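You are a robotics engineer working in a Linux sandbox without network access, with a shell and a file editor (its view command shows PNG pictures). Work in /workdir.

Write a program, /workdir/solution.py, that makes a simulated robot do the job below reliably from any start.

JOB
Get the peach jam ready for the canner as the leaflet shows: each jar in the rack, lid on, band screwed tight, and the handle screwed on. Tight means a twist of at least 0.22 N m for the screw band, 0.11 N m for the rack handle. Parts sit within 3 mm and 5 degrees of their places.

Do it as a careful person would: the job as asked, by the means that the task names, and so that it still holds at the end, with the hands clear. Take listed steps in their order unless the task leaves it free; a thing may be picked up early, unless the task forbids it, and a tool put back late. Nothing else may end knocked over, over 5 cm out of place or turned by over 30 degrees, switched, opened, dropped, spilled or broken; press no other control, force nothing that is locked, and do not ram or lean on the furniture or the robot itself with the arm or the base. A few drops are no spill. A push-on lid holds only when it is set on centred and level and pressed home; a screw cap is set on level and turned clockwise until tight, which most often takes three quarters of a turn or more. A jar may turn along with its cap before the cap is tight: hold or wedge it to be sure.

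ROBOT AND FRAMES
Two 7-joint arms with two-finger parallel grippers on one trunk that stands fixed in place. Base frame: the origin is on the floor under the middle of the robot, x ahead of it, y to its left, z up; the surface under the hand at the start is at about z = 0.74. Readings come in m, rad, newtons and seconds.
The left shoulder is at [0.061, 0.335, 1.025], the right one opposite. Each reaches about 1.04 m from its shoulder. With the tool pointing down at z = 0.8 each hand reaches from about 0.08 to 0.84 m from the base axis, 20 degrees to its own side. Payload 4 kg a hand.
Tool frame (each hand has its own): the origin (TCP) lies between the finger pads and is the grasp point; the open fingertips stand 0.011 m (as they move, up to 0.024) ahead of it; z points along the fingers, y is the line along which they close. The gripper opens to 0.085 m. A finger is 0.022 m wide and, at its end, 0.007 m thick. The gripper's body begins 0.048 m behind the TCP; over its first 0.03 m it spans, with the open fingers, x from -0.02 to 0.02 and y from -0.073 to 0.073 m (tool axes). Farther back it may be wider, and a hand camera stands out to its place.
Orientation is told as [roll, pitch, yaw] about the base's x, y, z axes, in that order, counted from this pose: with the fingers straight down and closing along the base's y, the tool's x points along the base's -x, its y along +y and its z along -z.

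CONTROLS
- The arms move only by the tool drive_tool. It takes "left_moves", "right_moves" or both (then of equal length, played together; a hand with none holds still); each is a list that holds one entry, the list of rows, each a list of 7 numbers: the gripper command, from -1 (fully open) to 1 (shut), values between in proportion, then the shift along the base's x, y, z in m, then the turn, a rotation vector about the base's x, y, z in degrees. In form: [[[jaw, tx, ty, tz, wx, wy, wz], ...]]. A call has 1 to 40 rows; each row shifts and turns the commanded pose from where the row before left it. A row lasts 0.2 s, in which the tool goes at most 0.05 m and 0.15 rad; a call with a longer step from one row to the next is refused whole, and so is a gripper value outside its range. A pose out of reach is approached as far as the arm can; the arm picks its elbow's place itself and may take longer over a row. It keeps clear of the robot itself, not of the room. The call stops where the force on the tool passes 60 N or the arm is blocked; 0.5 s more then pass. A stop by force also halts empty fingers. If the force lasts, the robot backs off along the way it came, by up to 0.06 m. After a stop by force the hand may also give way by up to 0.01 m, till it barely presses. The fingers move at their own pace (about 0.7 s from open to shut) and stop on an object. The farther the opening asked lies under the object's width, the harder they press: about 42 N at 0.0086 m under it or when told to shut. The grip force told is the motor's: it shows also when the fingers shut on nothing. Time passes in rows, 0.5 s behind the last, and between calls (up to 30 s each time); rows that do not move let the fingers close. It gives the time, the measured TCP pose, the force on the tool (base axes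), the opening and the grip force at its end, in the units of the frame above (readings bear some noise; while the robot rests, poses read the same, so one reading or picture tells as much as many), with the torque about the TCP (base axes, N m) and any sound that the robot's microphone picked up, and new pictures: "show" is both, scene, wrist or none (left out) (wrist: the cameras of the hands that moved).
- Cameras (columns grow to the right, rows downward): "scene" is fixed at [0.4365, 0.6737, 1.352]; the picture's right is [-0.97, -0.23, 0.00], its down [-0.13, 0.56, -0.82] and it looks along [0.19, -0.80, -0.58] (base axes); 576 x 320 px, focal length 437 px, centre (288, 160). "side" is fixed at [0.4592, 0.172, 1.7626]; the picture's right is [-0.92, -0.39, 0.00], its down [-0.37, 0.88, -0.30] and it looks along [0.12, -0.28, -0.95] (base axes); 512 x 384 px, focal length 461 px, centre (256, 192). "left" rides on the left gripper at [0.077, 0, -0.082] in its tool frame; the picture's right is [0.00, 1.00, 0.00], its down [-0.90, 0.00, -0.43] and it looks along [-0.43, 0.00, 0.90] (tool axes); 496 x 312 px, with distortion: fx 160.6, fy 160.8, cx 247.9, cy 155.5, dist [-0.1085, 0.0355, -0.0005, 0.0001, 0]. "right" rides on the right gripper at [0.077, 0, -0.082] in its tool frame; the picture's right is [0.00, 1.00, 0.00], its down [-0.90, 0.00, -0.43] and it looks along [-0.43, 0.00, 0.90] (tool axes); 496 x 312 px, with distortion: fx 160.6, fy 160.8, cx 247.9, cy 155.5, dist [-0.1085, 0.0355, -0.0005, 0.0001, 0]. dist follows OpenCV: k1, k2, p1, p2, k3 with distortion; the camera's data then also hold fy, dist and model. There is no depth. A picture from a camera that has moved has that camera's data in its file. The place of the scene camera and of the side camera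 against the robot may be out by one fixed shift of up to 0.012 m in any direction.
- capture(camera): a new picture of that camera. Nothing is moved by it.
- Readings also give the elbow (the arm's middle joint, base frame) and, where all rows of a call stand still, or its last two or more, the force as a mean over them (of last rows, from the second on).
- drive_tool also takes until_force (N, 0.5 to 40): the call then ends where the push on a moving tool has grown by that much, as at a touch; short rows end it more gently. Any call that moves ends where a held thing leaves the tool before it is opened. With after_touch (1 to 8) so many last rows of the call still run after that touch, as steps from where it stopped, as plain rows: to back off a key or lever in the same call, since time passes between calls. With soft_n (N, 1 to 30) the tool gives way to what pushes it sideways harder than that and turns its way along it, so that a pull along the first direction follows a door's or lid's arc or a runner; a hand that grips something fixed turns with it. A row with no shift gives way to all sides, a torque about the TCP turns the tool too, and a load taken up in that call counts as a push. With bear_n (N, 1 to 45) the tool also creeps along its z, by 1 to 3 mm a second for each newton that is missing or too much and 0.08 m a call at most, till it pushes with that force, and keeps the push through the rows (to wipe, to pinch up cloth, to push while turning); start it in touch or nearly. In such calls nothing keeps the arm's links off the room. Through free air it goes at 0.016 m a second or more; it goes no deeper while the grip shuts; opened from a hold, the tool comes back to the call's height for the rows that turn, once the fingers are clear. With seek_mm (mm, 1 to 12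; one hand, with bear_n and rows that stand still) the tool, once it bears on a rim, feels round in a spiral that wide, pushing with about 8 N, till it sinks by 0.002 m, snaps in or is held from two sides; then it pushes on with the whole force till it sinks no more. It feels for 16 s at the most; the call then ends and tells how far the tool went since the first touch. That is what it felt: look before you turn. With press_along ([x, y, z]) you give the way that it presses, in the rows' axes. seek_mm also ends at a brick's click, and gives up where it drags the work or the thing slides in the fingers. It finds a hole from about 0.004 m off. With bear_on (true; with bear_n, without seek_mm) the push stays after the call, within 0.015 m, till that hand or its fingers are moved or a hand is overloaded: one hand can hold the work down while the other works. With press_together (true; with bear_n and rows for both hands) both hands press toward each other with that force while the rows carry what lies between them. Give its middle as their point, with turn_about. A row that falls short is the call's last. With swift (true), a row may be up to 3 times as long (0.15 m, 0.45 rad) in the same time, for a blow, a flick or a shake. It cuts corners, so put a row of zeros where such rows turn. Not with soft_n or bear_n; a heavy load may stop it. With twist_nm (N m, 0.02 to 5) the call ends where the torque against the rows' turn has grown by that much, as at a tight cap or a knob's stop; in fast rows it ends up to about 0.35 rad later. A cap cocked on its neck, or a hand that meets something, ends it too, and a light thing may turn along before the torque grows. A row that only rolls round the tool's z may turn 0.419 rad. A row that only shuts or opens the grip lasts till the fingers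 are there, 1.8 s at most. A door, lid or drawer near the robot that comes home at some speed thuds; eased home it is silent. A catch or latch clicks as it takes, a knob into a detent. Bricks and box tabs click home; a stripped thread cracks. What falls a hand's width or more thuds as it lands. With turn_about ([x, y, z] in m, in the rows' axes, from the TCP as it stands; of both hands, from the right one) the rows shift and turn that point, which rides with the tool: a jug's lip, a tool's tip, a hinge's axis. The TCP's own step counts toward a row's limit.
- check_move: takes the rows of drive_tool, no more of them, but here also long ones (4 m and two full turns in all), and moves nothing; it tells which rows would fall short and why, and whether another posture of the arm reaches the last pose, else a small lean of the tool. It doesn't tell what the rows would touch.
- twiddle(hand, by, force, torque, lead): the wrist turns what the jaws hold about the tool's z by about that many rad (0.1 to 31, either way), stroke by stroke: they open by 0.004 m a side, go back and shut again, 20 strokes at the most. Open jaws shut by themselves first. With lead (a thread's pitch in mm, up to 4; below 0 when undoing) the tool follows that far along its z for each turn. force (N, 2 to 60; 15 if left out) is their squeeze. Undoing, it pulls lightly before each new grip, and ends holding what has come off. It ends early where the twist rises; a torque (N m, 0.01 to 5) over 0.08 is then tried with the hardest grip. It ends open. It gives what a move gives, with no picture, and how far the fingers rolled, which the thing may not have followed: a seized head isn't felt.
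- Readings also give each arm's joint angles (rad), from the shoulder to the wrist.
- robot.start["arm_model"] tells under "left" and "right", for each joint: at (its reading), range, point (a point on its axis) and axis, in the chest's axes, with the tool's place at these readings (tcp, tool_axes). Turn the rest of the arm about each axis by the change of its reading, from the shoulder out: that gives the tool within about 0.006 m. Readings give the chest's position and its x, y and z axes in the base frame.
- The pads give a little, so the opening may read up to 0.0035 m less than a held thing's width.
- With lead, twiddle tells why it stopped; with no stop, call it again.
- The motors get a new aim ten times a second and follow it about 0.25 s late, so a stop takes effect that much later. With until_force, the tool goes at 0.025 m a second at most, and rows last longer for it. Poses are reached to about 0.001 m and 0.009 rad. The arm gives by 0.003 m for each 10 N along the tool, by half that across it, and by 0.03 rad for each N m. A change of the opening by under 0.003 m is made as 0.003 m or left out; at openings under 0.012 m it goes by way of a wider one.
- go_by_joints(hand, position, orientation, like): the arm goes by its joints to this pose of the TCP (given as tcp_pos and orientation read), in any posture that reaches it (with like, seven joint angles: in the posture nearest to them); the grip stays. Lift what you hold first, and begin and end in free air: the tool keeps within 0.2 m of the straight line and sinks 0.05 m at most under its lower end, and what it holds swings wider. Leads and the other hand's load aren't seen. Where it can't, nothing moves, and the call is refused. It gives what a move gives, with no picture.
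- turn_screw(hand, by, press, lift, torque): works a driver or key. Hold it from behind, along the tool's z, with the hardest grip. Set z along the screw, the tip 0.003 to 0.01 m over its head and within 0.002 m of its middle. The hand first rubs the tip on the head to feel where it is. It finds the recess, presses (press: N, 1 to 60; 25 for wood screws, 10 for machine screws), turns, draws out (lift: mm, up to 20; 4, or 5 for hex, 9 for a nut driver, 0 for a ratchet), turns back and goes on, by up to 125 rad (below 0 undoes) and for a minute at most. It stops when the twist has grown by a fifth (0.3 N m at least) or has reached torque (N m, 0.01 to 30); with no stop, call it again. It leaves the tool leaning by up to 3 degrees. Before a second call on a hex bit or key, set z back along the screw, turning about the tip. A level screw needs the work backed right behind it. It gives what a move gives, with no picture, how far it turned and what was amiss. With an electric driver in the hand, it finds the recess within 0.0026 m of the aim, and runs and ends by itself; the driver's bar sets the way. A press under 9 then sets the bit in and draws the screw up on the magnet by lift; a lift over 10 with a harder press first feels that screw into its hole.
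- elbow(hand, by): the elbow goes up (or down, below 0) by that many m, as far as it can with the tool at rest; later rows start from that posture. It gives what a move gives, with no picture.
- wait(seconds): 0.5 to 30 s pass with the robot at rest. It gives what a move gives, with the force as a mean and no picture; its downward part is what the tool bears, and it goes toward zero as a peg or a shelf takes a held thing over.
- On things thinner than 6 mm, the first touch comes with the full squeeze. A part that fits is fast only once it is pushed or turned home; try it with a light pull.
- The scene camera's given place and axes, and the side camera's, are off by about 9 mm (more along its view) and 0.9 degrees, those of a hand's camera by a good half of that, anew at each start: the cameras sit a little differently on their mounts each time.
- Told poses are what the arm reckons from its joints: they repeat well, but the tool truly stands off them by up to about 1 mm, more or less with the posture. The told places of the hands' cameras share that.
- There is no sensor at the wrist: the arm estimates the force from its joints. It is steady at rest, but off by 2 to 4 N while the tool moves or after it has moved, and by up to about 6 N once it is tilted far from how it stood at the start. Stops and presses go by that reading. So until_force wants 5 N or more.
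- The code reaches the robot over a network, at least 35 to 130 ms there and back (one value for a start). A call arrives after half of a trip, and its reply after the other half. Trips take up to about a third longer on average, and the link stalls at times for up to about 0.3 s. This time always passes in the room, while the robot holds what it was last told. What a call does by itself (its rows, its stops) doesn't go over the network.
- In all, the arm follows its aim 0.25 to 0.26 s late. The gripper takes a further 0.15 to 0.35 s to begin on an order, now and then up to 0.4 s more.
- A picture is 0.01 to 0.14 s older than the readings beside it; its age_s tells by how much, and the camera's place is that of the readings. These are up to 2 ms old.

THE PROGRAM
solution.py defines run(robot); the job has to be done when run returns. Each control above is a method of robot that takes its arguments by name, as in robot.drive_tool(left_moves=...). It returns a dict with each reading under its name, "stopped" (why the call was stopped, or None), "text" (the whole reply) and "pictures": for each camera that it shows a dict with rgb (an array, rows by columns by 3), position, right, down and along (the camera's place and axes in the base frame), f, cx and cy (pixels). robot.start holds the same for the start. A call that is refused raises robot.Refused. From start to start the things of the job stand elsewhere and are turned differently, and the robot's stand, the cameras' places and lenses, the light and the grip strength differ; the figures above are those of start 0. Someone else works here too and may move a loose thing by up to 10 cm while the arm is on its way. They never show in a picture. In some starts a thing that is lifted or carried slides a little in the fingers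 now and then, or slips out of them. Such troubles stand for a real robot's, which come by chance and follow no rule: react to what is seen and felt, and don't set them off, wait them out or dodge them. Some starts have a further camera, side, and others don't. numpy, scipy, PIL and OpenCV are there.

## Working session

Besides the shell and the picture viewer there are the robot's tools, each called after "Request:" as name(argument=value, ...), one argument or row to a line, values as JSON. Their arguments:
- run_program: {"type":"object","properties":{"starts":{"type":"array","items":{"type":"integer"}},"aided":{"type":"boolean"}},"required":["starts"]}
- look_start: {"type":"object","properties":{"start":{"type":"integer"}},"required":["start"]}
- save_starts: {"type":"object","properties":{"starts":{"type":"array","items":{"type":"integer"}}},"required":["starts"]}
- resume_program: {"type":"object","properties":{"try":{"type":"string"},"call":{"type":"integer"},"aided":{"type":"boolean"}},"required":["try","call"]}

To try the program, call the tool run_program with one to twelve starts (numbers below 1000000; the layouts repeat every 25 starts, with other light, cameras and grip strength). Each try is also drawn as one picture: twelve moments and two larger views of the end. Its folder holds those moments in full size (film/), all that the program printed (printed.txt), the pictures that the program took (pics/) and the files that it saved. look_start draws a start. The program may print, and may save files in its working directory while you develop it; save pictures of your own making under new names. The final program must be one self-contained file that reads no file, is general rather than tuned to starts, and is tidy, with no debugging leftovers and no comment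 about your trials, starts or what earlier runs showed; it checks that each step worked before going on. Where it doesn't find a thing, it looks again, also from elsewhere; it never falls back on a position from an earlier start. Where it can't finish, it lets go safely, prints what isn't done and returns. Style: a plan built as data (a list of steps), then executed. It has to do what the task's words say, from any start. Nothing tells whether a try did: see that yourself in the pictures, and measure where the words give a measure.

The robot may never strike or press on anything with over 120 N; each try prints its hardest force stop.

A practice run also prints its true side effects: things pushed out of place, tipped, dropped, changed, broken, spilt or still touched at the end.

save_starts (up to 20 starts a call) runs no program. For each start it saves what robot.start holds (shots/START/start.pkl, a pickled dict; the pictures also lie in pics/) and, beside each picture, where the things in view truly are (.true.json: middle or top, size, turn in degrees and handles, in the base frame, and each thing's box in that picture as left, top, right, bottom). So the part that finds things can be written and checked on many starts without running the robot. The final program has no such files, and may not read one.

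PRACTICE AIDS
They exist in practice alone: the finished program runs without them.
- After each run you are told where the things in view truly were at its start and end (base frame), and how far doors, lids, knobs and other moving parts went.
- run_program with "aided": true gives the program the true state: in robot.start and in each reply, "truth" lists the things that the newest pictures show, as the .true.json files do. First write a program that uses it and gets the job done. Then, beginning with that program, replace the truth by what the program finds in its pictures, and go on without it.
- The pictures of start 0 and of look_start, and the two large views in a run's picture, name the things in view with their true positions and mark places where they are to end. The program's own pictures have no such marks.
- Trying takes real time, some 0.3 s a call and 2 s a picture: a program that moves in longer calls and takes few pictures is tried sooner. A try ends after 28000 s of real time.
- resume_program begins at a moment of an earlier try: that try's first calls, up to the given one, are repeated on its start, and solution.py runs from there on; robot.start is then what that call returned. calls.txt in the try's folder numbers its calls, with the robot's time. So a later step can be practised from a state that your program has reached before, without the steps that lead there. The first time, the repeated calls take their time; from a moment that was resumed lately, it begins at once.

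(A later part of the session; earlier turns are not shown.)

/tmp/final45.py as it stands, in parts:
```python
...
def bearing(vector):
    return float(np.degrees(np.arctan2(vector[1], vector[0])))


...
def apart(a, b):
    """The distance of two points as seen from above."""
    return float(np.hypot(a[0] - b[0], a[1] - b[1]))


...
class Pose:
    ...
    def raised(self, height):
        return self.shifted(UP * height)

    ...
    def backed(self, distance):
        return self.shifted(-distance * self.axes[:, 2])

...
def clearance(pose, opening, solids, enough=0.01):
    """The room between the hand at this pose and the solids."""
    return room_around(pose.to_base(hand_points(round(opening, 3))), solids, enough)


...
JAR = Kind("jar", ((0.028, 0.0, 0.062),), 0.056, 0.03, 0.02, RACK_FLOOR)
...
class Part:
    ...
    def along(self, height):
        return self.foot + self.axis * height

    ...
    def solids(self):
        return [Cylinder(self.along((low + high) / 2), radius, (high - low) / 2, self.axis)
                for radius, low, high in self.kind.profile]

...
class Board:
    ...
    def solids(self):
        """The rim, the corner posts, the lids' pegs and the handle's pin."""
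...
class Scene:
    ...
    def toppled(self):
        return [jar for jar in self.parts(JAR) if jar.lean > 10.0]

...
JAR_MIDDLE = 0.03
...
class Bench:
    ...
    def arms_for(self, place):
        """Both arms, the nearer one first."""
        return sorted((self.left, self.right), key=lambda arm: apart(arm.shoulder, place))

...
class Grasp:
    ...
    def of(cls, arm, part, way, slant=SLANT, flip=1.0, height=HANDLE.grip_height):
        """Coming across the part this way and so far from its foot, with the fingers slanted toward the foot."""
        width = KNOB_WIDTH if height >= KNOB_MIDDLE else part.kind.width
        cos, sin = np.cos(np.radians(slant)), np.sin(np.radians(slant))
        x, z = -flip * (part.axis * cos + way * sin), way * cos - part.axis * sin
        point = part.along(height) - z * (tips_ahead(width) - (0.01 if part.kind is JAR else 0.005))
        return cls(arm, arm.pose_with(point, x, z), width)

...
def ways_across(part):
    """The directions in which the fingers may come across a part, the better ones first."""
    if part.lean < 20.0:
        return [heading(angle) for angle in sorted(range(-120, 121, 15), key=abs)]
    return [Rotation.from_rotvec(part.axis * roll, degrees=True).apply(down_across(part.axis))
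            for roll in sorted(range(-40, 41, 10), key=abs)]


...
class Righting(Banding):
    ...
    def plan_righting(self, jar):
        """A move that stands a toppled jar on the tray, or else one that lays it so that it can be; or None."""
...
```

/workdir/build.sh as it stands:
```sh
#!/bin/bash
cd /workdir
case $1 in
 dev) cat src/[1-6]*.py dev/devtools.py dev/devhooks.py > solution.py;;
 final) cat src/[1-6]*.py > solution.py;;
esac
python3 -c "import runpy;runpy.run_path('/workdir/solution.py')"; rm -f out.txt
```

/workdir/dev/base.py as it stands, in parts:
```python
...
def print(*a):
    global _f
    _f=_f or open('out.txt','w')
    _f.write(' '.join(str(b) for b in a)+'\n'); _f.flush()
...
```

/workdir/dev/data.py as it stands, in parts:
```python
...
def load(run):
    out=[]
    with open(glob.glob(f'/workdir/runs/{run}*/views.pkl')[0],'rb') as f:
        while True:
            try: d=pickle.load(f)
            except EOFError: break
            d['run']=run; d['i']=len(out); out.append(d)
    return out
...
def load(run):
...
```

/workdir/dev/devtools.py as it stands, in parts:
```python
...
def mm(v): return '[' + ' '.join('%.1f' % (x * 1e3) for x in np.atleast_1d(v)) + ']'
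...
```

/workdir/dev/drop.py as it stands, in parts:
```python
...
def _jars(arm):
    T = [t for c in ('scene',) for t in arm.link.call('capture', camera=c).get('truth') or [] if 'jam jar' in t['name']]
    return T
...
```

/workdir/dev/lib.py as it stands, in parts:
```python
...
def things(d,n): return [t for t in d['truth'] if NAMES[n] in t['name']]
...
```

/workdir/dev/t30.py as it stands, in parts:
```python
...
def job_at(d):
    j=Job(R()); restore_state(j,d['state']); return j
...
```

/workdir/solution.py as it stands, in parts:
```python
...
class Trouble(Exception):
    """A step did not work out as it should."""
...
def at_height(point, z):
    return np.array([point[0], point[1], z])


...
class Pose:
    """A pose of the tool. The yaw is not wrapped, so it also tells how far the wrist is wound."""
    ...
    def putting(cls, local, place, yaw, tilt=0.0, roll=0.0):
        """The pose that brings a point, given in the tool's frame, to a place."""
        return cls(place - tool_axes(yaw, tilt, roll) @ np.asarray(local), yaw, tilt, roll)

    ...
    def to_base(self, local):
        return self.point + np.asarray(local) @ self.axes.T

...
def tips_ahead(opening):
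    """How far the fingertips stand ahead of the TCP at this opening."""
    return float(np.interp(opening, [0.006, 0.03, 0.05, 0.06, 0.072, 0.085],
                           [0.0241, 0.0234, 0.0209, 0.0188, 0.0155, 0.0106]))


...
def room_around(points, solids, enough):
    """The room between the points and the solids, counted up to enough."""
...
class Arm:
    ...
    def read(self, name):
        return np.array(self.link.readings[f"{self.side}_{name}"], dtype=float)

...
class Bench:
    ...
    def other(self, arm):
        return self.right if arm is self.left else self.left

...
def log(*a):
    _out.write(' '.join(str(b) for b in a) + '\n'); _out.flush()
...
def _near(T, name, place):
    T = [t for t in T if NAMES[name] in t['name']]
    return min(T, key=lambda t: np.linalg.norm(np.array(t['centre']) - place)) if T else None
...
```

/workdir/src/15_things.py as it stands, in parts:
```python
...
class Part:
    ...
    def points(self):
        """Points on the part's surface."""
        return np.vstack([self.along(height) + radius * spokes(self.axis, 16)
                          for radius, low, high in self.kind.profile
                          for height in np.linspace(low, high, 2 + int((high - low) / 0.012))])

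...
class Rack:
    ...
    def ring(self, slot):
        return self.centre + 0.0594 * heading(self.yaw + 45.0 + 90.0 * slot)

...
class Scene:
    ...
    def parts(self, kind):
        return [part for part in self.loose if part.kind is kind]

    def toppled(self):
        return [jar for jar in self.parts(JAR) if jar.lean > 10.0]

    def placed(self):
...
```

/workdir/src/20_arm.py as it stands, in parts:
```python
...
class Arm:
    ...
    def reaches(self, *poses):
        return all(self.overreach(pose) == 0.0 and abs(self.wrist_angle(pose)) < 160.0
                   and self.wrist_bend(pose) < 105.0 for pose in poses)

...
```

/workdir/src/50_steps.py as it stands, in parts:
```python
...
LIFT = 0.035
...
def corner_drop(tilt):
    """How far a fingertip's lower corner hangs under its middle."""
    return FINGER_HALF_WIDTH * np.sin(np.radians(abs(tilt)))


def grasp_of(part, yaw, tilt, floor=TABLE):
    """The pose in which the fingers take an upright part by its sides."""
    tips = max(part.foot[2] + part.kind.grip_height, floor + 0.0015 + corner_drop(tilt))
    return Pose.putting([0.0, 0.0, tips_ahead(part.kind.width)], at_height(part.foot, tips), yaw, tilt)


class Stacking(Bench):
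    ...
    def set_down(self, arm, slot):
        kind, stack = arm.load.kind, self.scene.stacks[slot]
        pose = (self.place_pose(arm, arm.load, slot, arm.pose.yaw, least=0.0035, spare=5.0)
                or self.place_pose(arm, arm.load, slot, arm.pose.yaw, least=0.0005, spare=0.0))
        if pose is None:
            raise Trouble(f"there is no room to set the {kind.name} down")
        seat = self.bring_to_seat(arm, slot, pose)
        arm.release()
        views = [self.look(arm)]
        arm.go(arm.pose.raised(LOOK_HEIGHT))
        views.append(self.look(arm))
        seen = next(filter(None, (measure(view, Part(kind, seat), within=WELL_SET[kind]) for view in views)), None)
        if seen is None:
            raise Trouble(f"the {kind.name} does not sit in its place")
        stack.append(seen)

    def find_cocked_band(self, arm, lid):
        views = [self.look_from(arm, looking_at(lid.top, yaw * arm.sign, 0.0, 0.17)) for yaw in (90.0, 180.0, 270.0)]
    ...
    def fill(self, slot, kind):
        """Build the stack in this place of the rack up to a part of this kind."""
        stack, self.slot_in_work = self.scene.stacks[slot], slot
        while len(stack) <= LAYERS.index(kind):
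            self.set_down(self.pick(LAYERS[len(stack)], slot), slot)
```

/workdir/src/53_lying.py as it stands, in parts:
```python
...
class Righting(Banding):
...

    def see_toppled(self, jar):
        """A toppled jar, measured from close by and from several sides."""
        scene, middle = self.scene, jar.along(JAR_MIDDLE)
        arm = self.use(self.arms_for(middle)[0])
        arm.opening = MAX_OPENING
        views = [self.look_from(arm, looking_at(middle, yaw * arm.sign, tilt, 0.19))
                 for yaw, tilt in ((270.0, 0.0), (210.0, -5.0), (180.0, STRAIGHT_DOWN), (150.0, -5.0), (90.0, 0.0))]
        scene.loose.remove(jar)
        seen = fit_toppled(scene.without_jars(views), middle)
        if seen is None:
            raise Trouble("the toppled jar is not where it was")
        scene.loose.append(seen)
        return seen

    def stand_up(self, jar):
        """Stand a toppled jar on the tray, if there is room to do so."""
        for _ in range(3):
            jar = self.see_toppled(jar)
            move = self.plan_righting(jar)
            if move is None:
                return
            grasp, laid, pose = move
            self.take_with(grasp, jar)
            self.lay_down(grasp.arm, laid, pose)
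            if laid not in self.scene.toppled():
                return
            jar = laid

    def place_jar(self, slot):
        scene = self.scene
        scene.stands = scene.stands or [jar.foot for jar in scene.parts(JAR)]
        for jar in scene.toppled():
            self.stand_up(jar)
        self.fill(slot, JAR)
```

View /workdir/v/a.png

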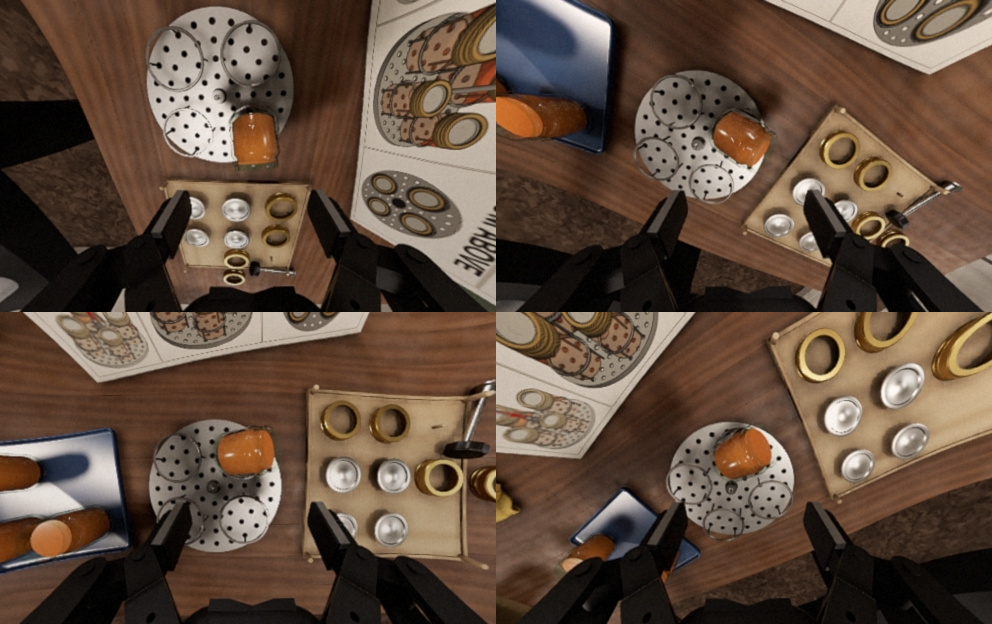

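```bash
cd /workdir/dev && cat > t62.py <<'EOF'
from t30 import *
import time
D=load('047_start9')
idx=[i for i,d in enumerate(D) if 'see_toppled' in d['tag']]
for i in idx[4::5][:2]:
    d=D[i+1]; j=job_at(d); jar=j.scene.toppled()[0]
    t=min(things(D[i],'jar'),key=lambda t:apart(t['centre'],jar.foot))
    print(mm(jar.along(0.031)),round(jar.lean),round(bearing(jar.axis)),t['centre'],t['tilt'], [mm(s) for s in j.scene.stands])
    t0=time.time(); print('plan',j.plan_righting(jar) is not None,round(time.time()-t0,1))
    for arm in j.arms_for(jar.foot):
      for slant in (0,30,50,70):
        row=[]
        for way in ways_across(jar)[:3]:
          for flip in (1,-1):
            g=Grasp.of(arm,jar,way,slant,flip,JAR_MIDDLE); p=g.pose
            row.append('%d/%d/%d r%d c%.0f'%(p.yaw,p.tilt,p.roll,arm.reaches(p,p.backed(.025),p.backed(.055),p.raised(LIFT)),1e3*min(clearance(q,JAR.opening,j.scene.solids([jar])) for q in (p,p.backed(.025),p.backed(.055),p.raised(LIFT)))))
        print(arm.side,slant,' | '.join(row))
EOF
python3 t62.py
```

```text
[708.1 62.3 789.5] 57 -85 [0.708, 0.063, 0.792] 57 ['[607.5 296.2 744.0]', '[683.6 399.4 744.0]', '[697.3 309.5 744.0]', '[593.7 385.9 744.0]']
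plan False 1.1
left 0 275/33/0 r1 c5 | 95/-33/0 r1 c5 | 269/33/-8 r1 c2 | 89/-33/8 r1 c2 | 280/33/8 r1 c1 | 100/-33/-8 r1 c1
left 30 275/3/0 r1 c9 | 95/-3/0 r1 c9 | 269/3/-8 r0 c5 | 89/-3/8 r0 c5 | 280/3/8 r1 c4 | 100/-3/-8 r1 c4
left 50 275/-16/0 r0 c9 | 95/16/0 r0 c9 | 269/-16/-8 r0 c5 | 89/16/8 r0 c5 | 280/-16/8 r0 c4 | 100/16/-8 r0 c4
left 70 275/-36/0 r0 c6 | 95/36/0 r0 c6 | 269/-36/-8 r0 c4 | 89/36/8 r0 c4 | 280/-36/8 r0 c3 | 100/36/-8 r0 c3
right 0 -84/33/0 r0 c5 | -264/-33/0 r0 c5 | -90/33/-8 r0 c2 | -270/-33/8 r0 c2 | -79/33/8 r0 c1 | -259/-33/-8 r0 c1
right 30 -84/3/0 r0 c9 | -264/-3/0 r0 c9 | -90/3/-8 r0 c5 | -270/-3/8 r0 c5 | -79/3/8 r0 c4 | -259/-3/-8 r0 c4
right 50 -84/-16/0 r0 c9 | -264/16/0 r0 c9 | -90/-16/-8 r0 c5 | -270/16/8 r0 c5 | -79/-16/8 r1 c4 | -259/16/-8 r1 c4
right 70 -84/-36/0 r1 c6 | -264/36/0 r1 c6 | -90/-36/-8 r1 c4 | -270/36/8 r1 c4 | -79/-36/8 r1 c3 | -259/36/-8 r1 c3
[708.3 65.3 791.7] 76 -75 [0.708, 0.065, 0.792] 77 ['[607.5 296.2 744.0]', '[683.6 399.4 744.0]', '[697.3 309.5 744.0]', '[593.7 385.9 744.0]']
plan False 0.8
left 0 285/14/0 r1 c10 | 105/-14/0 r1 c10 | 282/14/-9 r1 c4 | 102/-14/9 r1 c4 | 287/14/9 r1 c4 | 107/-14/-9 r1 c4
left 30 285/-15/0 r0 c10 | 105/15/0 r0 c10 | 282/-15/-9 r0 c5 | 102/15/9 r0 c5 | 287/-15/9 r0 c5 | 107/15/-9 r0 c5
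left 50 285/-35/0 r0 c8 | 105/35/0 r0 c8 | 282/-35/-9 r0 c2 | 102/35/9 r0 c2 | 287/-35/9 r0 c3 | 107/35/-9 r0 c3
left 70 285/-55/0 r0 c6 | 105/55/0 r0 c-5 | 282/-55/-9 r0 c0 | 102/55/9 r0 c-3 | 287/-55/9 r0 c1 | 107/55/-9 r0 c-4
right 0 -74/14/0 r0 c10 | -254/-14/0 r0 c10 | -77/14/-9 r0 c4 | -257/-14/9 r0 c4 | -72/14/9 r0 c4 | -252/-14/-9 r0 c4
right 30 -74/-15/0 r0 c10 | -254/15/0 r0 c10 | -77/-15/-9 r0 c5 | -257/15/9 r0 c5 | -72/-15/9 r1 c5 | -252/15/-9 r1 c5
right 50 -74/-35/0 r0 c8 | -254/35/0 r0 c8 | -77/-35/-9 r0 c2 | -257/35/9 r0 c2 | -72/-35/9 r1 c3 | -252/35/-9 r1 c3
right 70 -74/-55/0 r0 c6 | -254/55/0 r0 c-5 | -77/-55/-9 r0 c0 | -257/55/9 r0 c-3 | -72/-55/9 r1 c1 | -252/55/-9 r1 c-4
```

```bash
cd /workdir && python3 - <<'EOF'
def sub(p,a,b):
    s=open(p).read(); assert s.count(a)==1,(p,a,s.count(a)); open(p,'w').write(s.replace(a,b))
p='src/15_things.py'
sub(p,'''        return [jar for jar in self.parts(JAR) if jar.lean > 10.0]
''','''        return [jar for jar in self.parts(JAR) if jar.lean > 25.0]

    def fallen(self):
        """The loose jars that no longer stand as they did."""
        return [jar for jar in self.parts(JAR)
                if jar.lean or all(apart(jar.foot, stand) > 0.006 for stand in self.stands)]

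    def room_at(self, slot):
        """The room that toppled jars leave round this place of the rack."""
        jar = Part(JAR, at_height(self.rack.ring(slot), JAR.seat))
        return room_around(jar.points(), [solid for other in self.toppled() for solid in other.solids()], 1.0)
''')
p='src/50_steps.py'
sub(p,'''    tips = max(part.foot[2] + part.kind.grip_height, floor + 0.0015 + corner_drop(tilt))
    return Pose.putting([0.0, 0.0, tips_ahead(part.kind.width)], at_height(part.foot, tips), yaw, tilt)
''','''    place = part.along(part.kind.grip_height)
    tips = at_height(place, max(place[2], floor + 0.0015 + corner_drop(tilt)))
    return Pose.putting([0.0, 0.0, tips_ahead(part.kind.width)], tips, yaw, tilt)
''')
p='src/53_lying.py'
sub(p,'''    def see_toppled(self, jar):
        """A toppled jar, measured from close by and from several sides."""''','''    def see_fallen(self, jar):
        """A fallen jar, measured from close by and from several sides."""''')
sub(p,'''        if seen is None:
            raise Trouble("the toppled jar is not where it was")
        scene.loose.append(seen)
        return seen
''','''        if seen is None and jar.lean:
            raise Trouble("the fallen jar is not where it was")
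        scene.loose.append(seen or jar)
        return seen or jar
''')
sub(p,'''        """Stand a toppled jar on the tray, if there is room to do so."""
        for _ in range(3):
            jar = self.see_toppled(jar)
            move = self.plan_righting(jar)
            if move is None:
''','''        """Measure a fallen jar; if it has toppled and there is room to do so, stand it on the tray."""
        for _ in range(3):
            jar = self.see_fallen(jar)
            move = self.plan_righting(jar) if jar in self.scene.toppled() else None
            if move is None:
''')
sub(p,'''    def place_jar(self, slot):
        scene = self.scene
        scene.stands = scene.stands or [jar.foot for jar in scene.parts(JAR)]
        for jar in scene.toppled():
            self.stand_up(jar)
        self.fill(slot, JAR)
''','''    def place_jar(self, slot):
        """Fill this place of the rack. While a toppled jar blocks it, fill others, which makes room on the tray."""
        scene = self.scene
        scene.stands = scene.stands or [jar.foot for jar in scene.parts(JAR)]
        while not scene.stacks[slot]:
            for jar in scene.fallen():
                self.stand_up(jar)
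            free = [place for place in range(4) if not scene.stacks[place] and scene.room_at(place) > 0.005]
            if not free:
                raise Trouble("a toppled jar blocks the rack")
            self.fill(slot if slot in free else max(free, key=scene.room_at), JAR)
''')
EOF
cat >> dev/drop.py <<'EOF'
_sf = Righting.see_fallen
def _dev_sf(self, jar):
    s = _sf(self, jar); t = _near(_jars(self.left), 'jar', s.along(0.031))
    log('FALLEN', 'kept' * (s is jar), 'lean %.0f' % s.lean, t and (t['tilt'], mm(s.along(0.031) - t['centre']))); return s
Righting.see_fallen = _dev_sf
_ss = Stacking.see_seat
def _dev_ss(self, arm, slot, lookout):
    z = []; g = arm.go
    def go(*a): z.extend(p.to_base(arm.load.foot)[2] for p in a); g(*a)
    arm.go = go
    try: r = _ss(self, arm, slot, lookout)
    finally: del arm.go
    log('CARRY', slot, r, 'top %.3f end %.3f' % (max(z), z[-1])); return r
Stacking.see_seat = _dev_ss
EOF
./build.sh dev && cat dev/drop.py >> solution.py && python3 -c "import runpy;runpy.run_path('solution.py')"; rm -f out.txt
```

```text
(no output)
```

Request:
run_program(
  starts=[3,9,22,12,5,24],
  aided=true,
)

```text
start 3: the program ran to its end; ended at 724 s after 403 calls; force stops 0; side effects: none; picture: runs/048_start3/film.png
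truly, at the start (base frame, m): small canning rack middle [0.593, 0.116, 0.757], turned -97.0 degrees; little peach jam jar middle [0.6, 0.395, 0.775], turned -90.0 degrees; flat canning lid middle [0.487, -0.072, 0.763], turned -90.0 degrees; little peach jam jar middle [0.6, 0.305, 0.775], turned -90.0 degrees; flat canning lid middle [0.487, -0.15, 0.763], turned -90.0 degrees; little peach jam jar middle [0.51, 0.395, 0.775], turned -90.0 degrees; flat canning lid middle [0.565, -0.072, 0.763], turned -90.0 degrees; little peach jam jar middle [0.51, 0.305, 0.775], turned -90.0 degrees; flat canning lid middle [0.565, -0.15, 0.763], turned -90.0 degrees; screw band middle [0.397, -0.208, 0.747], turned 10.0 degrees; screw band middle [0.581, -0.242, 0.755], turned -101.0 degrees; screw band middle [0.643, -0.072, 0.755], turned -90.0 degrees; screw band middle [0.643, -0.15, 0.755], turned -90.0 degrees; rack handle middle [0.723, -0.236, 0.753], turned -30.0 degrees; blue enamel jar tray middle [0.555, 0.35, 0.745], turned -90.0 degrees; lid drying board middle [0.565, -0.15, 0.753], turned -90.0 degrees
truly, at the end (base frame, m): small canning rack middle [0.59, 0.108, 0.757], turned -98.0 degrees; little peach jam jar middle [0.637, 0.142, 0.78], turned -101.0 degrees; flat canning lid middle [0.487, -0.072, 0.763], turned -90.0 degrees; little peach jam jar middle [0.625, 0.06, 0.78], turned 22.0 degrees; flat canning lid middle [0.487, -0.15, 0.763], turned -90.0 degrees; little peach jam jar middle [0.554, 0.154, 0.78], turned -29.0 degrees; flat canning lid middle [0.565, -0.072, 0.763], turned -90.0 degrees; little peach jam jar middle [0.543, 0.072, 0.78], turned 177.0 degrees; flat canning lid middle [0.565, -0.15, 0.763], turned -90.0 degrees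; screw band middle [0.397, -0.208, 0.747], turned 10.0 degrees; screw band middle [0.581, -0.242, 0.755], turned -101.0 degrees; screw band middle [0.643, -0.072, 0.755], turned -90.0 degrees; screw band middle [0.643, -0.15, 0.755], turned -90.0 degrees; rack handle middle [0.723, -0.236, 0.753], turned -30.0 degrees; blue enamel jar tray middle [0.556, 0.35, 0.745], turned -90.0 degrees; small yellow t-shirt middle [0.812, 0.541, 0.774], its own corners (two of the hem, then the upper outer ends) [[0.812, 0.472, 0.742], [0.812, 0.529, 0.741], [0.906, 0.57, 0.741], [0.73, 0.482, 0.745]], the middle of its top edge [0.817, 0.632, 0.741], 21% lying open
Trouble in 'set the far right jar in the rack': the jar was dropped for practice.
Trouble in 'set the near right jar in the rack': the jar was dropped for practice.
Trouble in 'set the far left jar in the rack': the jar was dropped for practice.
Trouble in 'set the near left jar in the rack': the jar was dropped for practice.
The jars are ready for the canner.

start 9: the program ran to its end; ended at 776 s after 440 calls; force stops 0; side effects: none; picture: runs/048_start9/film.png
truly, at the start (base frame, m): small canning rack middle [0.698, 0.113, 0.757], turned -90.0 degrees; little peach jam jar middle [0.683, 0.399, 0.775], turned -81.0 degrees; flat canning lid middle [0.602, -0.066, 0.763], turned -92.0 degrees; little peach jam jar middle [0.697, 0.309, 0.775], turned -81.0 degrees; flat canning lid middle [0.599, -0.144, 0.763], turned -92.0 degrees; little peach jam jar middle [0.593, 0.386, 0.775], turned -81.0 degrees; flat canning lid middle [0.68, -0.069, 0.763], turned -92.0 degrees; little peach jam jar middle [0.607, 0.296, 0.775], turned -81.0 degrees; flat canning lid middle [0.677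, -0.147, 0.763], turned -92.0 degrees; screw band middle [0.664, -0.319, 0.747], turned -103.0 degrees; screw band middle [0.674, -0.225, 0.755], turned -92.0 degrees; screw band middle [0.758, -0.072, 0.755], turned -92.0 degrees; screw band middle [0.755, -0.15, 0.755], turned -92.0 degrees; rack handle middle [0.758, -0.268, 0.758], turned -102.0 degrees; blue enamel jar tray middle [0.645, 0.348, 0.745], turned -81.0 degrees; lid drying board middle [0.677, -0.147, 0.753], turned -92.0 degrees
truly, at the end (base frame, m): small canning rack middle [0.663, 0.113, 0.757], turned -88.0 degrees; little peach jam jar middle [0.704, 0.156, 0.78], turned -78.0 degrees; flat canning lid middle [0.602, -0.066, 0.763], turned -92.0 degrees; little peach jam jar middle [0.706, 0.072, 0.78], turned -176.0 degrees; flat canning lid middle [0.599, -0.144, 0.763], turned -92.0 degrees; little peach jam jar middle [0.62, 0.154, 0.78], turned 7.0 degrees; flat canning lid middle [0.68, -0.069, 0.763], turned -92.0 degrees; little peach jam jar middle [0.622, 0.07, 0.78], turned -75.0 degrees; flat canning lid middle [0.677, -0.147, 0.763], turned -92.0 degrees; screw band middle [0.664, -0.319, 0.747], turned -103.0 degrees; screw band middle [0.674, -0.225, 0.755], turned -92.0 degrees; screw band middle [0.758, -0.072, 0.755], turned -92.0 degrees; screw band middle [0.755, -0.15, 0.755], turned -92.0 degrees; rack handle middle [0.758, -0.268, 0.758], turned -102.0 degrees; blue enamel jar tray middle [0.645, 0.348, 0.745], turned -81.0 degrees; water bottle middle [0.65, 0.81, 0.906], turned 90.0 degrees
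Trouble in 'set the far right jar in the rack': the jar was dropped for practice.
Trouble in 'set the near right jar in the rack': the jar was dropped for practice.
Trouble in 'set the far left jar in the rack': the jar was dropped for practice.
Trouble in 'set the near left jar in the rack': the jar was dropped for practice.
The jars are ready for the canner.

start 22: the program ran to its end; ended at 727 s after 426 calls; force stops 0; side effects: none; picture: runs/048_start22/film.png
truly, at the start (base frame, m): small canning rack middle [0.709, 0.119, 0.757], turned -91.0 degrees; little peach jam jar middle [0.683, 0.395, 0.775], turned -84.0 degrees; flat canning lid middle [0.591, -0.085, 0.763], turned -87.0 degrees; little peach jam jar middle [0.692, 0.305, 0.775], turned -84.0 degrees; flat canning lid middle [0.595, -0.163, 0.763], turned -87.0 degrees; little peach jam jar middle [0.593, 0.386, 0.775], turned -84.0 degrees; flat canning lid middle [0.669, -0.081, 0.763], turned -87.0 degrees; little peach jam jar middle [0.602, 0.296, 0.775], turned -84.0 degrees; flat canning lid middle [0.673, -0.159, 0.763], turned -87.0 degrees; screw band middle [0.493, -0.205, 0.747], turned -51.0 degrees; screw band middle [0.677, -0.237, 0.755], turned -87.0 degrees; screw band middle [0.747, -0.078, 0.755], turned -87.0 degrees; screw band middle [0.751, -0.155, 0.755], turned -87.0 degrees; rack handle middle [0.745, -0.009, 0.754], turned 98.0 degrees; lid drying board middle [0.673, -0.159, 0.753], turned -87.0 degrees; blue enamel jar tray middle [0.643, 0.346, 0.745], turned -84.0 degrees
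truly, at the end (base frame, m): small canning rack middle [0.673, 0.118, 0.757], turned -88.0 degrees; little peach jam jar middle [0.713, 0.16, 0.78], turned -92.0 degrees; flat canning lid middle [0.591, -0.085, 0.763], turned -87.0 degrees; little peach jam jar middle [0.633, 0.075, 0.78], turned -179.0 degrees; flat canning lid middle [0.595, -0.163, 0.763], turned -87.0 degrees; little peach jam jar middle [0.63, 0.158, 0.78], turned -113.0 degrees; flat canning lid middle [0.669, -0.081, 0.763], turned -87.0 degrees; little peach jam jar middle [0.716, 0.078, 0.78], turned -105.0 degrees; flat canning lid middle [0.673, -0.159, 0.763], turned -87.0 degrees; screw band middle [0.493, -0.205, 0.747], turned -51.0 degrees; screw band middle [0.677, -0.237, 0.755], turned -87.0 degrees; screw band middle [0.747, -0.078, 0.755], turned -87.0 degrees; screw band middle [0.751, -0.155, 0.755], turned -87.0 degrees; rack handle middle [0.745, -0.009, 0.754], turned 98.0 degrees; blue enamel jar tray middle [0.643, 0.346, 0.745], turned -84.0 degrees; water bottle middle [0.65, 0.81, 0.906], turned 90.0 degrees
Trouble in 'set the far right jar in the rack': the jar was dropped for practice.
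Trouble in 'set the near right jar in the rack': the jar was dropped for practice.
Trouble in 'set the far left jar in the rack': the jar was dropped for practice.
Trouble in 'set the near left jar in the rack': the jar was dropped for practice.
The jars are ready for the canner.

start 12: the program ran to its end; ended at 1059 s after 651 calls; force stops 0; side effects: none; picture: runs/048_start12/film.png
truly, at the start (base frame, m): small canning rack middle [0.646, -0.017, 0.757], turned -87.0 degrees; little peach jam jar middle [0.65, 0.245, 0.775], turned -90.0 degrees; flat canning lid middle [0.537, -0.222, 0.763], turned -90.0 degrees; little peach jam jar middle [0.65, 0.155, 0.775], turned -90.0 degrees; flat canning lid middle [0.537, -0.3, 0.763], turned -90.0 degrees; little peach jam jar middle [0.56, 0.245, 0.775], turned -90.0 degrees; flat canning lid middle [0.615, -0.222, 0.763], turned -90.0 degrees; little peach jam jar middle [0.56, 0.155, 0.775], turned -90.0 degrees; flat canning lid middle [0.615, -0.3, 0.763], turned -90.0 degrees; screw band middle [0.526, -0.484, 0.747], turned 79.0 degrees; screw band middle [0.782, -0.342, 0.747], turned 24.0 degrees; screw band middle [0.693, -0.222, 0.755], turned -90.0 degrees; screw band middle [0.693, -0.3, 0.755], turned -90.0 degrees; rack handle middle [0.602, -0.406, 0.761], turned -104.0 degrees; blue enamel jar tray middle [0.605, 0.2, 0.745], turned -90.0 degrees; lid drying board middle [0.615, -0.3, 0.753], turned -90.0 degrees
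truly, at the end (base frame, m): small canning rack middle [0.58, -0.014, 0.757], turned -87.0 degrees; little peach jam jar middle [0.62, 0.028, 0.78], turned -90.0 degrees; flat canning lid middle [0.537, -0.222, 0.763], turned -90.0 degrees; little peach jam jar middle [0.54, -0.059, 0.78], turned 82.0 degrees; flat canning lid middle [0.537, -0.3, 0.763], turned -90.0 degrees; little peach jam jar middle [0.537, 0.025, 0.78], turned -168.0 degrees; flat canning lid middle [0.615, -0.222, 0.763], turned -90.0 degrees; little peach jam jar middle [0.625, -0.055, 0.78], turned -90.0 degrees; flat canning lid middle [0.615, -0.3, 0.763], turned -90.0 degrees; screw band middle [0.526, -0.484, 0.747], turned 79.0 degrees; screw band middle [0.782, -0.342, 0.747], turned 24.0 degrees; screw band middle [0.693, -0.222, 0.755], turned -90.0 degrees; screw band middle [0.693, -0.3, 0.755], turned -90.0 degrees; rack handle middle [0.602, -0.406, 0.761], turned -104.0 degrees; lid middle [0.6, 0.66, 1.01], turned 90.0 degrees; water bottle middle [0.6, 0.66, 0.906], turned 90.0 degrees
Trouble in 'check the left hand's camera': the views of the rack do not agree.
Trouble in 'set the far right jar in the rack': the jar was dropped for practice.
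Trouble in 'set the near right jar in the rack': the jar was dropped for practice.
Trouble in 'set the far left jar in the rack': the jar was dropped for practice.
Trouble in 'set the near left jar in the rack': the jar was dropped for practice.
The jars are ready for the canner.

start 5: the program ran to its end; ended at 861 s after 464 calls; force stops 0; side effects: none; picture: runs/048_start5/film.png
truly, at the start (base frame, m): small canning rack middle [0.599, -0.017, 0.757], turned -91.0 degrees; little peach jam jar middle [0.591, 0.249, 0.775], turned -88.0 degrees; flat canning lid middle [0.487, -0.222, 0.763], turned -90.0 degrees; little peach jam jar middle [0.594, 0.159, 0.775], turned -88.0 degrees; flat canning lid middle [0.487, -0.3, 0.763], turned -90.0 degrees; little peach jam jar middle [0.5, 0.246, 0.775], turned -88.0 degrees; flat canning lid middle [0.565, -0.222, 0.763], turned -90.0 degrees; little peach jam jar middle [0.503, 0.155, 0.775], turned -88.0 degrees; flat canning lid middle [0.565, -0.3, 0.763], turned -90.0 degrees; screw band middle [0.448, -0.475, 0.747], turned 1.0 degrees; screw band middle [0.565, -0.378, 0.755], turned -90.0 degrees; screw band middle [0.643, -0.222, 0.755], turned -90.0 degrees; screw band middle [0.643, -0.3, 0.755], turned -90.0 degrees; rack handle middle [0.71, -0.364, 0.757], turned 18.0 degrees; lid drying board middle [0.565, -0.3, 0.753], turned -90.0 degrees; blue enamel jar tray middle [0.547, 0.202, 0.745], turned -88.0 degrees
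truly, at the end (base frame, m): small canning rack middle [0.599, -0.018, 0.757], turned -91.0 degrees; little peach jam jar middle [0.591, 0.25, 0.775], turned -88.0 degrees; flat canning lid middle [0.487, -0.222, 0.763], turned -90.0 degrees; little peach jam jar middle [0.64, -0.061, 0.78], turned -118.0 degrees; flat canning lid middle [0.487, -0.3, 0.763], turned -90.0 degrees; little peach jam jar middle [0.5, 0.246, 0.775], turned -88.0 degrees; flat canning lid middle [0.565, -0.222, 0.763], turned -90.0 degrees; little peach jam jar middle [0.513, 0.078, 0.771], turned -69.0 degrees; flat canning lid middle [0.565, -0.3, 0.763], turned -90.0 degrees; screw band middle [0.448, -0.475, 0.747], turned 1.0 degrees; screw band middle [0.565, -0.378, 0.755], turned -90.0 degrees; screw band middle [0.643, -0.222, 0.755], turned -90.0 degrees; screw band middle [0.643, -0.3, 0.755], turned -90.0 degrees; rack handle middle [0.71, -0.364, 0.757], turned 18.0 degrees; water bottle middle [0.55, 0.66, 0.906], turned 90.0 degrees; lid drying board middle [0.565, -0.3, 0.753], turned -90.0 degrees
Trouble in 'set the far right jar in the rack': the jar was dropped for practice.
Trouble in 'set the near right jar in the rack': the jar has slipped from the left hand.
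Trouble in 'set the near right jar in the rack': the jar was dropped for practice.
Trouble in 'set the near right jar in the rack': the jar is not between the fingers.
Trouble in 'set the near right jar in the rack': the jar is not between the fingers.
Trouble in 'set the near right jar in the rack': the jar is not between the fingers.
Trouble in 'set the near right jar in the rack': the jar is not between the fingers.
Trouble in 'set the near right jar in the rack': the jar is not between the fingers.
Trouble in 'set the near right jar in the rack': the jar is not between the fingers.
Not done: set the near right jar in the rack; set the far left jar in the rack; set the near left jar in the rack.

start 24: the program ran to its end; ended at 130 s after 66 calls; force stops 0; side effects: cr jar1 broken; spilled 78 ml or g; something was spilt; picture: runs/048_start24/film.png
truly, at the start (base frame, m): small canning rack middle [0.716, 0.076, 0.757], turned -78.0 degrees; little peach jam jar middle [0.657, 0.348, 0.775], turned -91.0 degrees; flat canning lid middle [0.597, -0.118, 0.763], turned -91.0 degrees; little peach jam jar middle [0.655, 0.258, 0.775], turned -91.0 degrees; flat canning lid middle [0.595, -0.196, 0.763], turned -91.0 degrees; little peach jam jar middle [0.566, 0.351, 0.775], turned -91.0 degrees; flat canning lid middle [0.675, -0.119, 0.763], turned -91.0 degrees; little peach jam jar middle [0.564, 0.26, 0.775], turned -91.0 degrees; flat canning lid middle [0.673, -0.197, 0.763], turned -91.0 degrees; screw band middle [0.594, -0.381, 0.747], turned -143.0 degrees; screw band middle [0.672, -0.275, 0.755], turned -91.0 degrees; screw band middle [0.753, -0.12, 0.755], turned -91.0 degrees; screw band middle [0.851, -0.206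, 0.747], turned -180.0 degrees; rack handle middle [0.826, -0.287, 0.753], turned 155.0 degrees; lid drying board middle [0.673, -0.197, 0.753], turned -91.0 degrees; blue enamel jar tray middle [0.611, 0.304, 0.745], turned -91.0 degrees
truly, at the end (base frame, m): small canning rack middle [0.681, 0.076, 0.757], turned -77.0 degrees; little peach jam jar middle [0.657, 0.348, 0.775], turned -91.0 degrees; flat canning lid middle [0.597, -0.118, 0.763], turned -91.0 degrees; little peach jam jar middle [30.351, 11.481, -60.0], turned 180.0 degrees; flat canning lid middle [0.595, -0.196, 0.763], turned -91.0 degrees; little peach jam jar middle [0.566, 0.351, 0.775], turned -91.0 degrees; flat canning lid middle [0.675, -0.119, 0.763], turned -91.0 degrees; little peach jam jar middle [0.564, 0.26, 0.775], turned -91.0 degrees; flat canning lid middle [0.673, -0.197, 0.763], turned -91.0 degrees; screw band middle [0.594, -0.381, 0.747], turned -143.0 degrees; screw band middle [0.672, -0.275, 0.755], turned -91.0 degrees; screw band middle [0.753, -0.12, 0.755], turned -91.0 degrees; screw band middle [0.851, -0.206, 0.747], turned -180.0 degrees; rack handle middle [0.826, -0.287, 0.753], turned 155.0 degrees; blue enamel jar tray middle [0.611, 0.304, 0.745], turned -91.0 degrees; canning leaflet middle [0.954, 0.099, 0.873], turned -88.0 degrees
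```

```bash
cd /workdir/runs; for s in 3 9 22 12 5 24; do echo "## $s"; grep -h "^DROP\|^TROUBLE\|^FALLEN\|^CARRY" 048_start$s/out.txt | grep -v "dropped for practice" | sed 's/\[(\x27place_jar.*//' | cut -c1-130 | sed 's/ set the//' | tr '\n' ';' | sed 's/;DROP/\nDROP/g'; echo; done
```

```text
## 3
CARRY 3 True top 0.787 end 0.787
DROP 7 far right jar  foot z 0.786 off rack 0.033  [('[26.2 6.0 52.0]', 47)];FALLEN  lean 49 (47, '[1.8 1.5 -2.5]');CARRY 3 True top 0.787 end 0.787
DROP 8 near right jar foot z 0.787 off rack 0.118  [('[-53.9 7.2 28.0]', 90)];FALLEN  lean 87 (90, '[-0.4 0.8 -2.2]');CARRY 2 True top 0.787 end 0.787
DROP 9 far left jar i foot z 0.788 off rack 0.193  [('[-13.2 37.8 35.0]', 0)];FALLEN  lean 0 (0, '[-0.6 0.9 6.2]');CARRY 0 True top 0.787 end 0.787
DROP 10 near left jar foot z 0.787 off rack 0.184  [('[24.1 3.3 35.0]', 0)];FALLEN  lean 2 (0, '[0.3 0.5 6.4]');CARRY 1 True top 0.787 end 0.787;
## 9
CARRY 3 True top 0.787 end 0.787
DROP 7 far right jar  foot z 0.787 off rack 0.042  [('[-0.4 40.8 50.0]', 27)];FALLEN  lean 26 (27, '[0.3 2.7 1.4]');CARRY 3 True top 0.787 end 0.787;CARRY 2 True top 0.787 end 0.787
DROP 8 near right jar foot z 0.788 off rack 0.050  [('[2.9 8.1 64.0]', 1)];FALLEN  lean 3 (1, '[-0.4 0.7 6.2]');CARRY 2 True top 0.814 end 0.787
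DROP 9 far left jar i foot z 0.787 off rack 0.252  [('[-3.4 17.0 35.0]', 0)];FALLEN  lean 4 (0, '[0.0 0.3 7.4]');CARRY 0 True top 0.787 end 0.787;CARRY 1 True top 0.787 end 0.787
DROP 10 near left jar foot z 0.787 off rack 0.087  [('[21.6 156.0 32.0]', 90)];FALLEN  lean 87 (90, '[-0.2 0.2 1.0]');CARRY 1 True top 0.787 end 0.787;
## 22
DROP 7 far right jar  foot z 0.786 off rack 0.078  [('[-7.5 97.0 33.0]', 99)];FALLEN  lean 101 (99, '[-0.4 0.0 1.0]');CARRY 3 True top 0.787 end 0.787;FALLEN  lean 101 (99, '[-0.1 -0.0 0.7]');FALLEN  lean 88 (90, '[-0.5 -0.5 1.6]')
DROP 8 near right jar foot z 0.787 off rack 0.137  [('[-8.0 18.8 39.0]', 9)];FALLEN  lean 10 (9, '[-0.2 0.8 6.9]');CARRY 2 True top 0.790 end 0.787;CARRY 0 True top 0.787 end 0.787
DROP 9 far left jar i foot z 0.788 off rack 0.100  [('[-0.9 16.3 36.0]', 13)];FALLEN  lean 15 (13, '[0.8 1.5 7.3]');CARRY 0 True top 0.790 end 0.787;CARRY 1 True top 0.787 end 0.787
DROP 10 near left jar foot z 0.787 off rack 0.119  [('[-34.1 59.2 35.0]', 0)];FALLEN  lean 2 (0, '[-0.5 -0.7 10.1]');CARRY 1 True top 0.790 end 0.787;
## 12
TROUBLE call 18 the views of the rack do not agree [('calibrate', 1517), ('fit_mount', 960)]
DROP 7 far right jar  foot z 0.787 off rack 0.113  [('[0.5 87.1 32.0]', 90)];FALLEN  lean 88 (90, '[0.3 -0.5 0.7]');CARRY 3 True top 0.787 end 0.787;FALLEN  lean 89 (90, '[0.3 -0.7 0.5]');FALLEN  lean 87 (90, '[0.3 -1.1 1.4]')
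DROP 8 near right jar foot z 0.786 off rack 0.079  [('[45.8 188.6 35.0]', 0), ('[61.8 122.6 32.0]', 90)];FALLEN  lean 89 (90, '[-0.1 -0.1 0.1]');FALLEN  lean 88 (90, '[0.4 -1.4 0.7]');CARRY 2 True top 0.787 end 0.787
DROP 9 far left jar i foot z 0.788 off rack 0.153  [('[-26.9 37.8 35.0]', 0)];FALLEN  lean 10 (0, '[-0.2 -0.2 11.1]');CARRY 0 True top 0.791 end 0.787;CARRY 0 True top 0.826 end 0.826;CARRY 0 True top 0.827 end 0.827;CARRY 1 True top 0.787 end 0.787
DROP 10 near left jar foot z 0.787 off rack 0.070  [('[1.9 112.2 32.0]', 90)];FALLEN  lean 91 (90, '[-0.4 0.0 1.3]');CARRY 1 True top 0.787 end 0.787;
## 5
DROP 7 far right jar  foot z 0.787 off rack 0.124  [('[-3.5 32.8 38.0]', 7)];FALLEN  lean 13 (7, '[-1.4 0.6 9.7]');CARRY 3 True top 0.793 end 0.787;TROUBLE call 134 the jar has slipped from the left hand 
DROP 8 near right jar foot z 0.787 off rack 0.113  [('[-9.6 10.0 31.0]', 0)];FALLEN  lean 9 (0, '[-1.6 -0.1 13.9]');TROUBLE call 224 the jar is not between the fingers ;FALLEN  lean 8 (0, '[-1.3 -0.1 13.2]');TROUBLE call 264 the jar is not between the fingers ;FALLEN  lean 7 (0, '[-1.2 -0.3 12.5]');TROUBLE call 322 the jar is not between the fingers ;FALLEN  lean 8 (0, '[-1.1 -0.2 13.6]');TROUBLE call 364 the jar is not between the fingers ;FALLEN  lean 8 (0, '[-1.1 -0.2 13.3]');TROUBLE call 413 the jar is not between the fingers ;FALLEN  lean 8 (0, '[-1.0 -0.0 13.1]');TROUBLE call 457 the jar is not between the fingers ;
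## 24
DROP 7 far right jar  foot z 0.787 off rack 0.078 crash [('[29658.9 11326.8 -60740.0]', 90)];
```

```bash
cd /workdir && sed -n '/^def snap/,/^class \|^def [a-z_]*(/p' src/30_camera.py | head -40; grep -n "snap(" src/*.py | cut -c1-150; cat dev/lib.py | cut -c1-220
```

```text
def snap(view, outline, leeway, spans):
    """Fit a curve to the edges in a picture, looking for them within ever smaller spans of pixels.

    outline(x) gives the curve's points and tangents; leeway tells how far from zero each x is
    expected. Tells the best x, and the share of the curve in view that then lies on an edge.
    """
    def misses(x):
        return ((view.project(outline(x)[0]) - edges) * normals).sum(axis=1)

    def costs(x):
        miss = misses(x)
        return np.concatenate([np.sqrt(weights * np.log1p((miss / 0.5) ** 2)) * np.sign(miss), x / leeway])

    x = np.zeros(len(leeway))
    for span in spans:
        edges, normals, plain = view.edges_near(*outline(x), span)
        weights = np.nan_to_num(plain)
        x = least_squares(costs, x, x_scale=leeway, ftol=1e-4).x
    in_view = max(np.isfinite(plain).sum(), 0.4 * len(plain))
    return x, float((weights * (np.abs(misses(x)) < 0.6)).sum() / in_view)


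class Plan:
src/30_camera.py:115:def snap(view, outline, leeway, spans):
src/32_parts.py:26:    x, fit = snap(view, outline, np.array([0.005, 0.005, 2.0, 0.001]), (2.0, 1.5))
src/32_parts.py:103:    x, fit = snap(view, lambda x: rim_outline(view, moved(x), rims, x[2]), leeway, (1.5, 1.2))
src/32_parts.py:122:    x, fit = snap(view, lambda x: rim_outline(view, moved(x), rims), leeway, (2.0, 1.5, 1.2))
src/32_parts.py:284:    x, fit = snap(view, lambda x: [table[shown] for table in handle_outline(view, moved(x))],
import glob, time
from data import *
for _f in sorted(glob.glob('/workdir/src/[1-3]*.py')): exec(compile(open(_f).read(), _f, 'exec'))
def log(*a): print(*a)
KINDS={k.name:k for k in (JAR,LID,BAND,HANDLE)}
NAMES = {'jar': 'jam jar', 'lid': 'flat canning lid', 'band': 'screw band','handle':'rack handle','rack':'canning rack','board':'board'}
def things(d,n): return [t for t in d['truth'] if NAMES[n] in t['name']]
def tpart(kind,t): return Part(kind, np.array(t['centre'])-UP*kind.height/2)
try: MOUNTS=pickle.load(open('/workdir/dev/mounts.pkl','rb'))
except Exception: MOUNTS={}
def held(d): return d['load'] and Part(KINDS[d['load'][0]],d['load'][1].copy(),d['load'][2].copy())
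def mk(d,mount=None):
    if mount is None: mount=MOUNTS.get((d['run'],d['side']), d['mount'])
    return View(pic(d),Pose(*d['pose']),d['width'],mount,d['cast'] if 'cast' in d else cast_of(d))
def overlay(v,parts,centre=None,half=45,k=4,colors=((0,255,0),(255,0,0),(0,128,255),(255,0,255))):
    c=v.project(parts[0].top if centre is None else centre).round().astype(int)
    im=cv2.warpAffine(v.rgb,np.array([[k,0,-(c[0]-half)*k],[0,k,-(c[1]-half)*k]],float),(2*half*k,)*2,flags=cv2.INTER_CUBIC).clip(0,255).astype(np.uint8)
    for p,col in zip(parts,colors):
        for u in v.project(rim_outline(v,p,rims_shown(v,p))[0] if p.kind in RIMS else p.points()): cv2.circle(im,tuple(((u-c+half)*k).round().astype(int).tolist()),1,col,-1)
    return im

_CAST={}
def cast_of(d):
    k=(d['run'],d['side'])
    if k not in _CAST:
        C=[x for x in load(d['run']) if x['side']==d['side'] and 'calibrate' in x['tag'] and things(x,'rack')][-5:]
        _CAST[k]=colour_cast([mk({**x,'cast':0.0},x['mount']) for x in C],Rack(at_height(np.array(things(C[-1],'rack')[0]['centre']),RACK_FLOOR),0)) if C else 0.0
    return _CAST[k]
```

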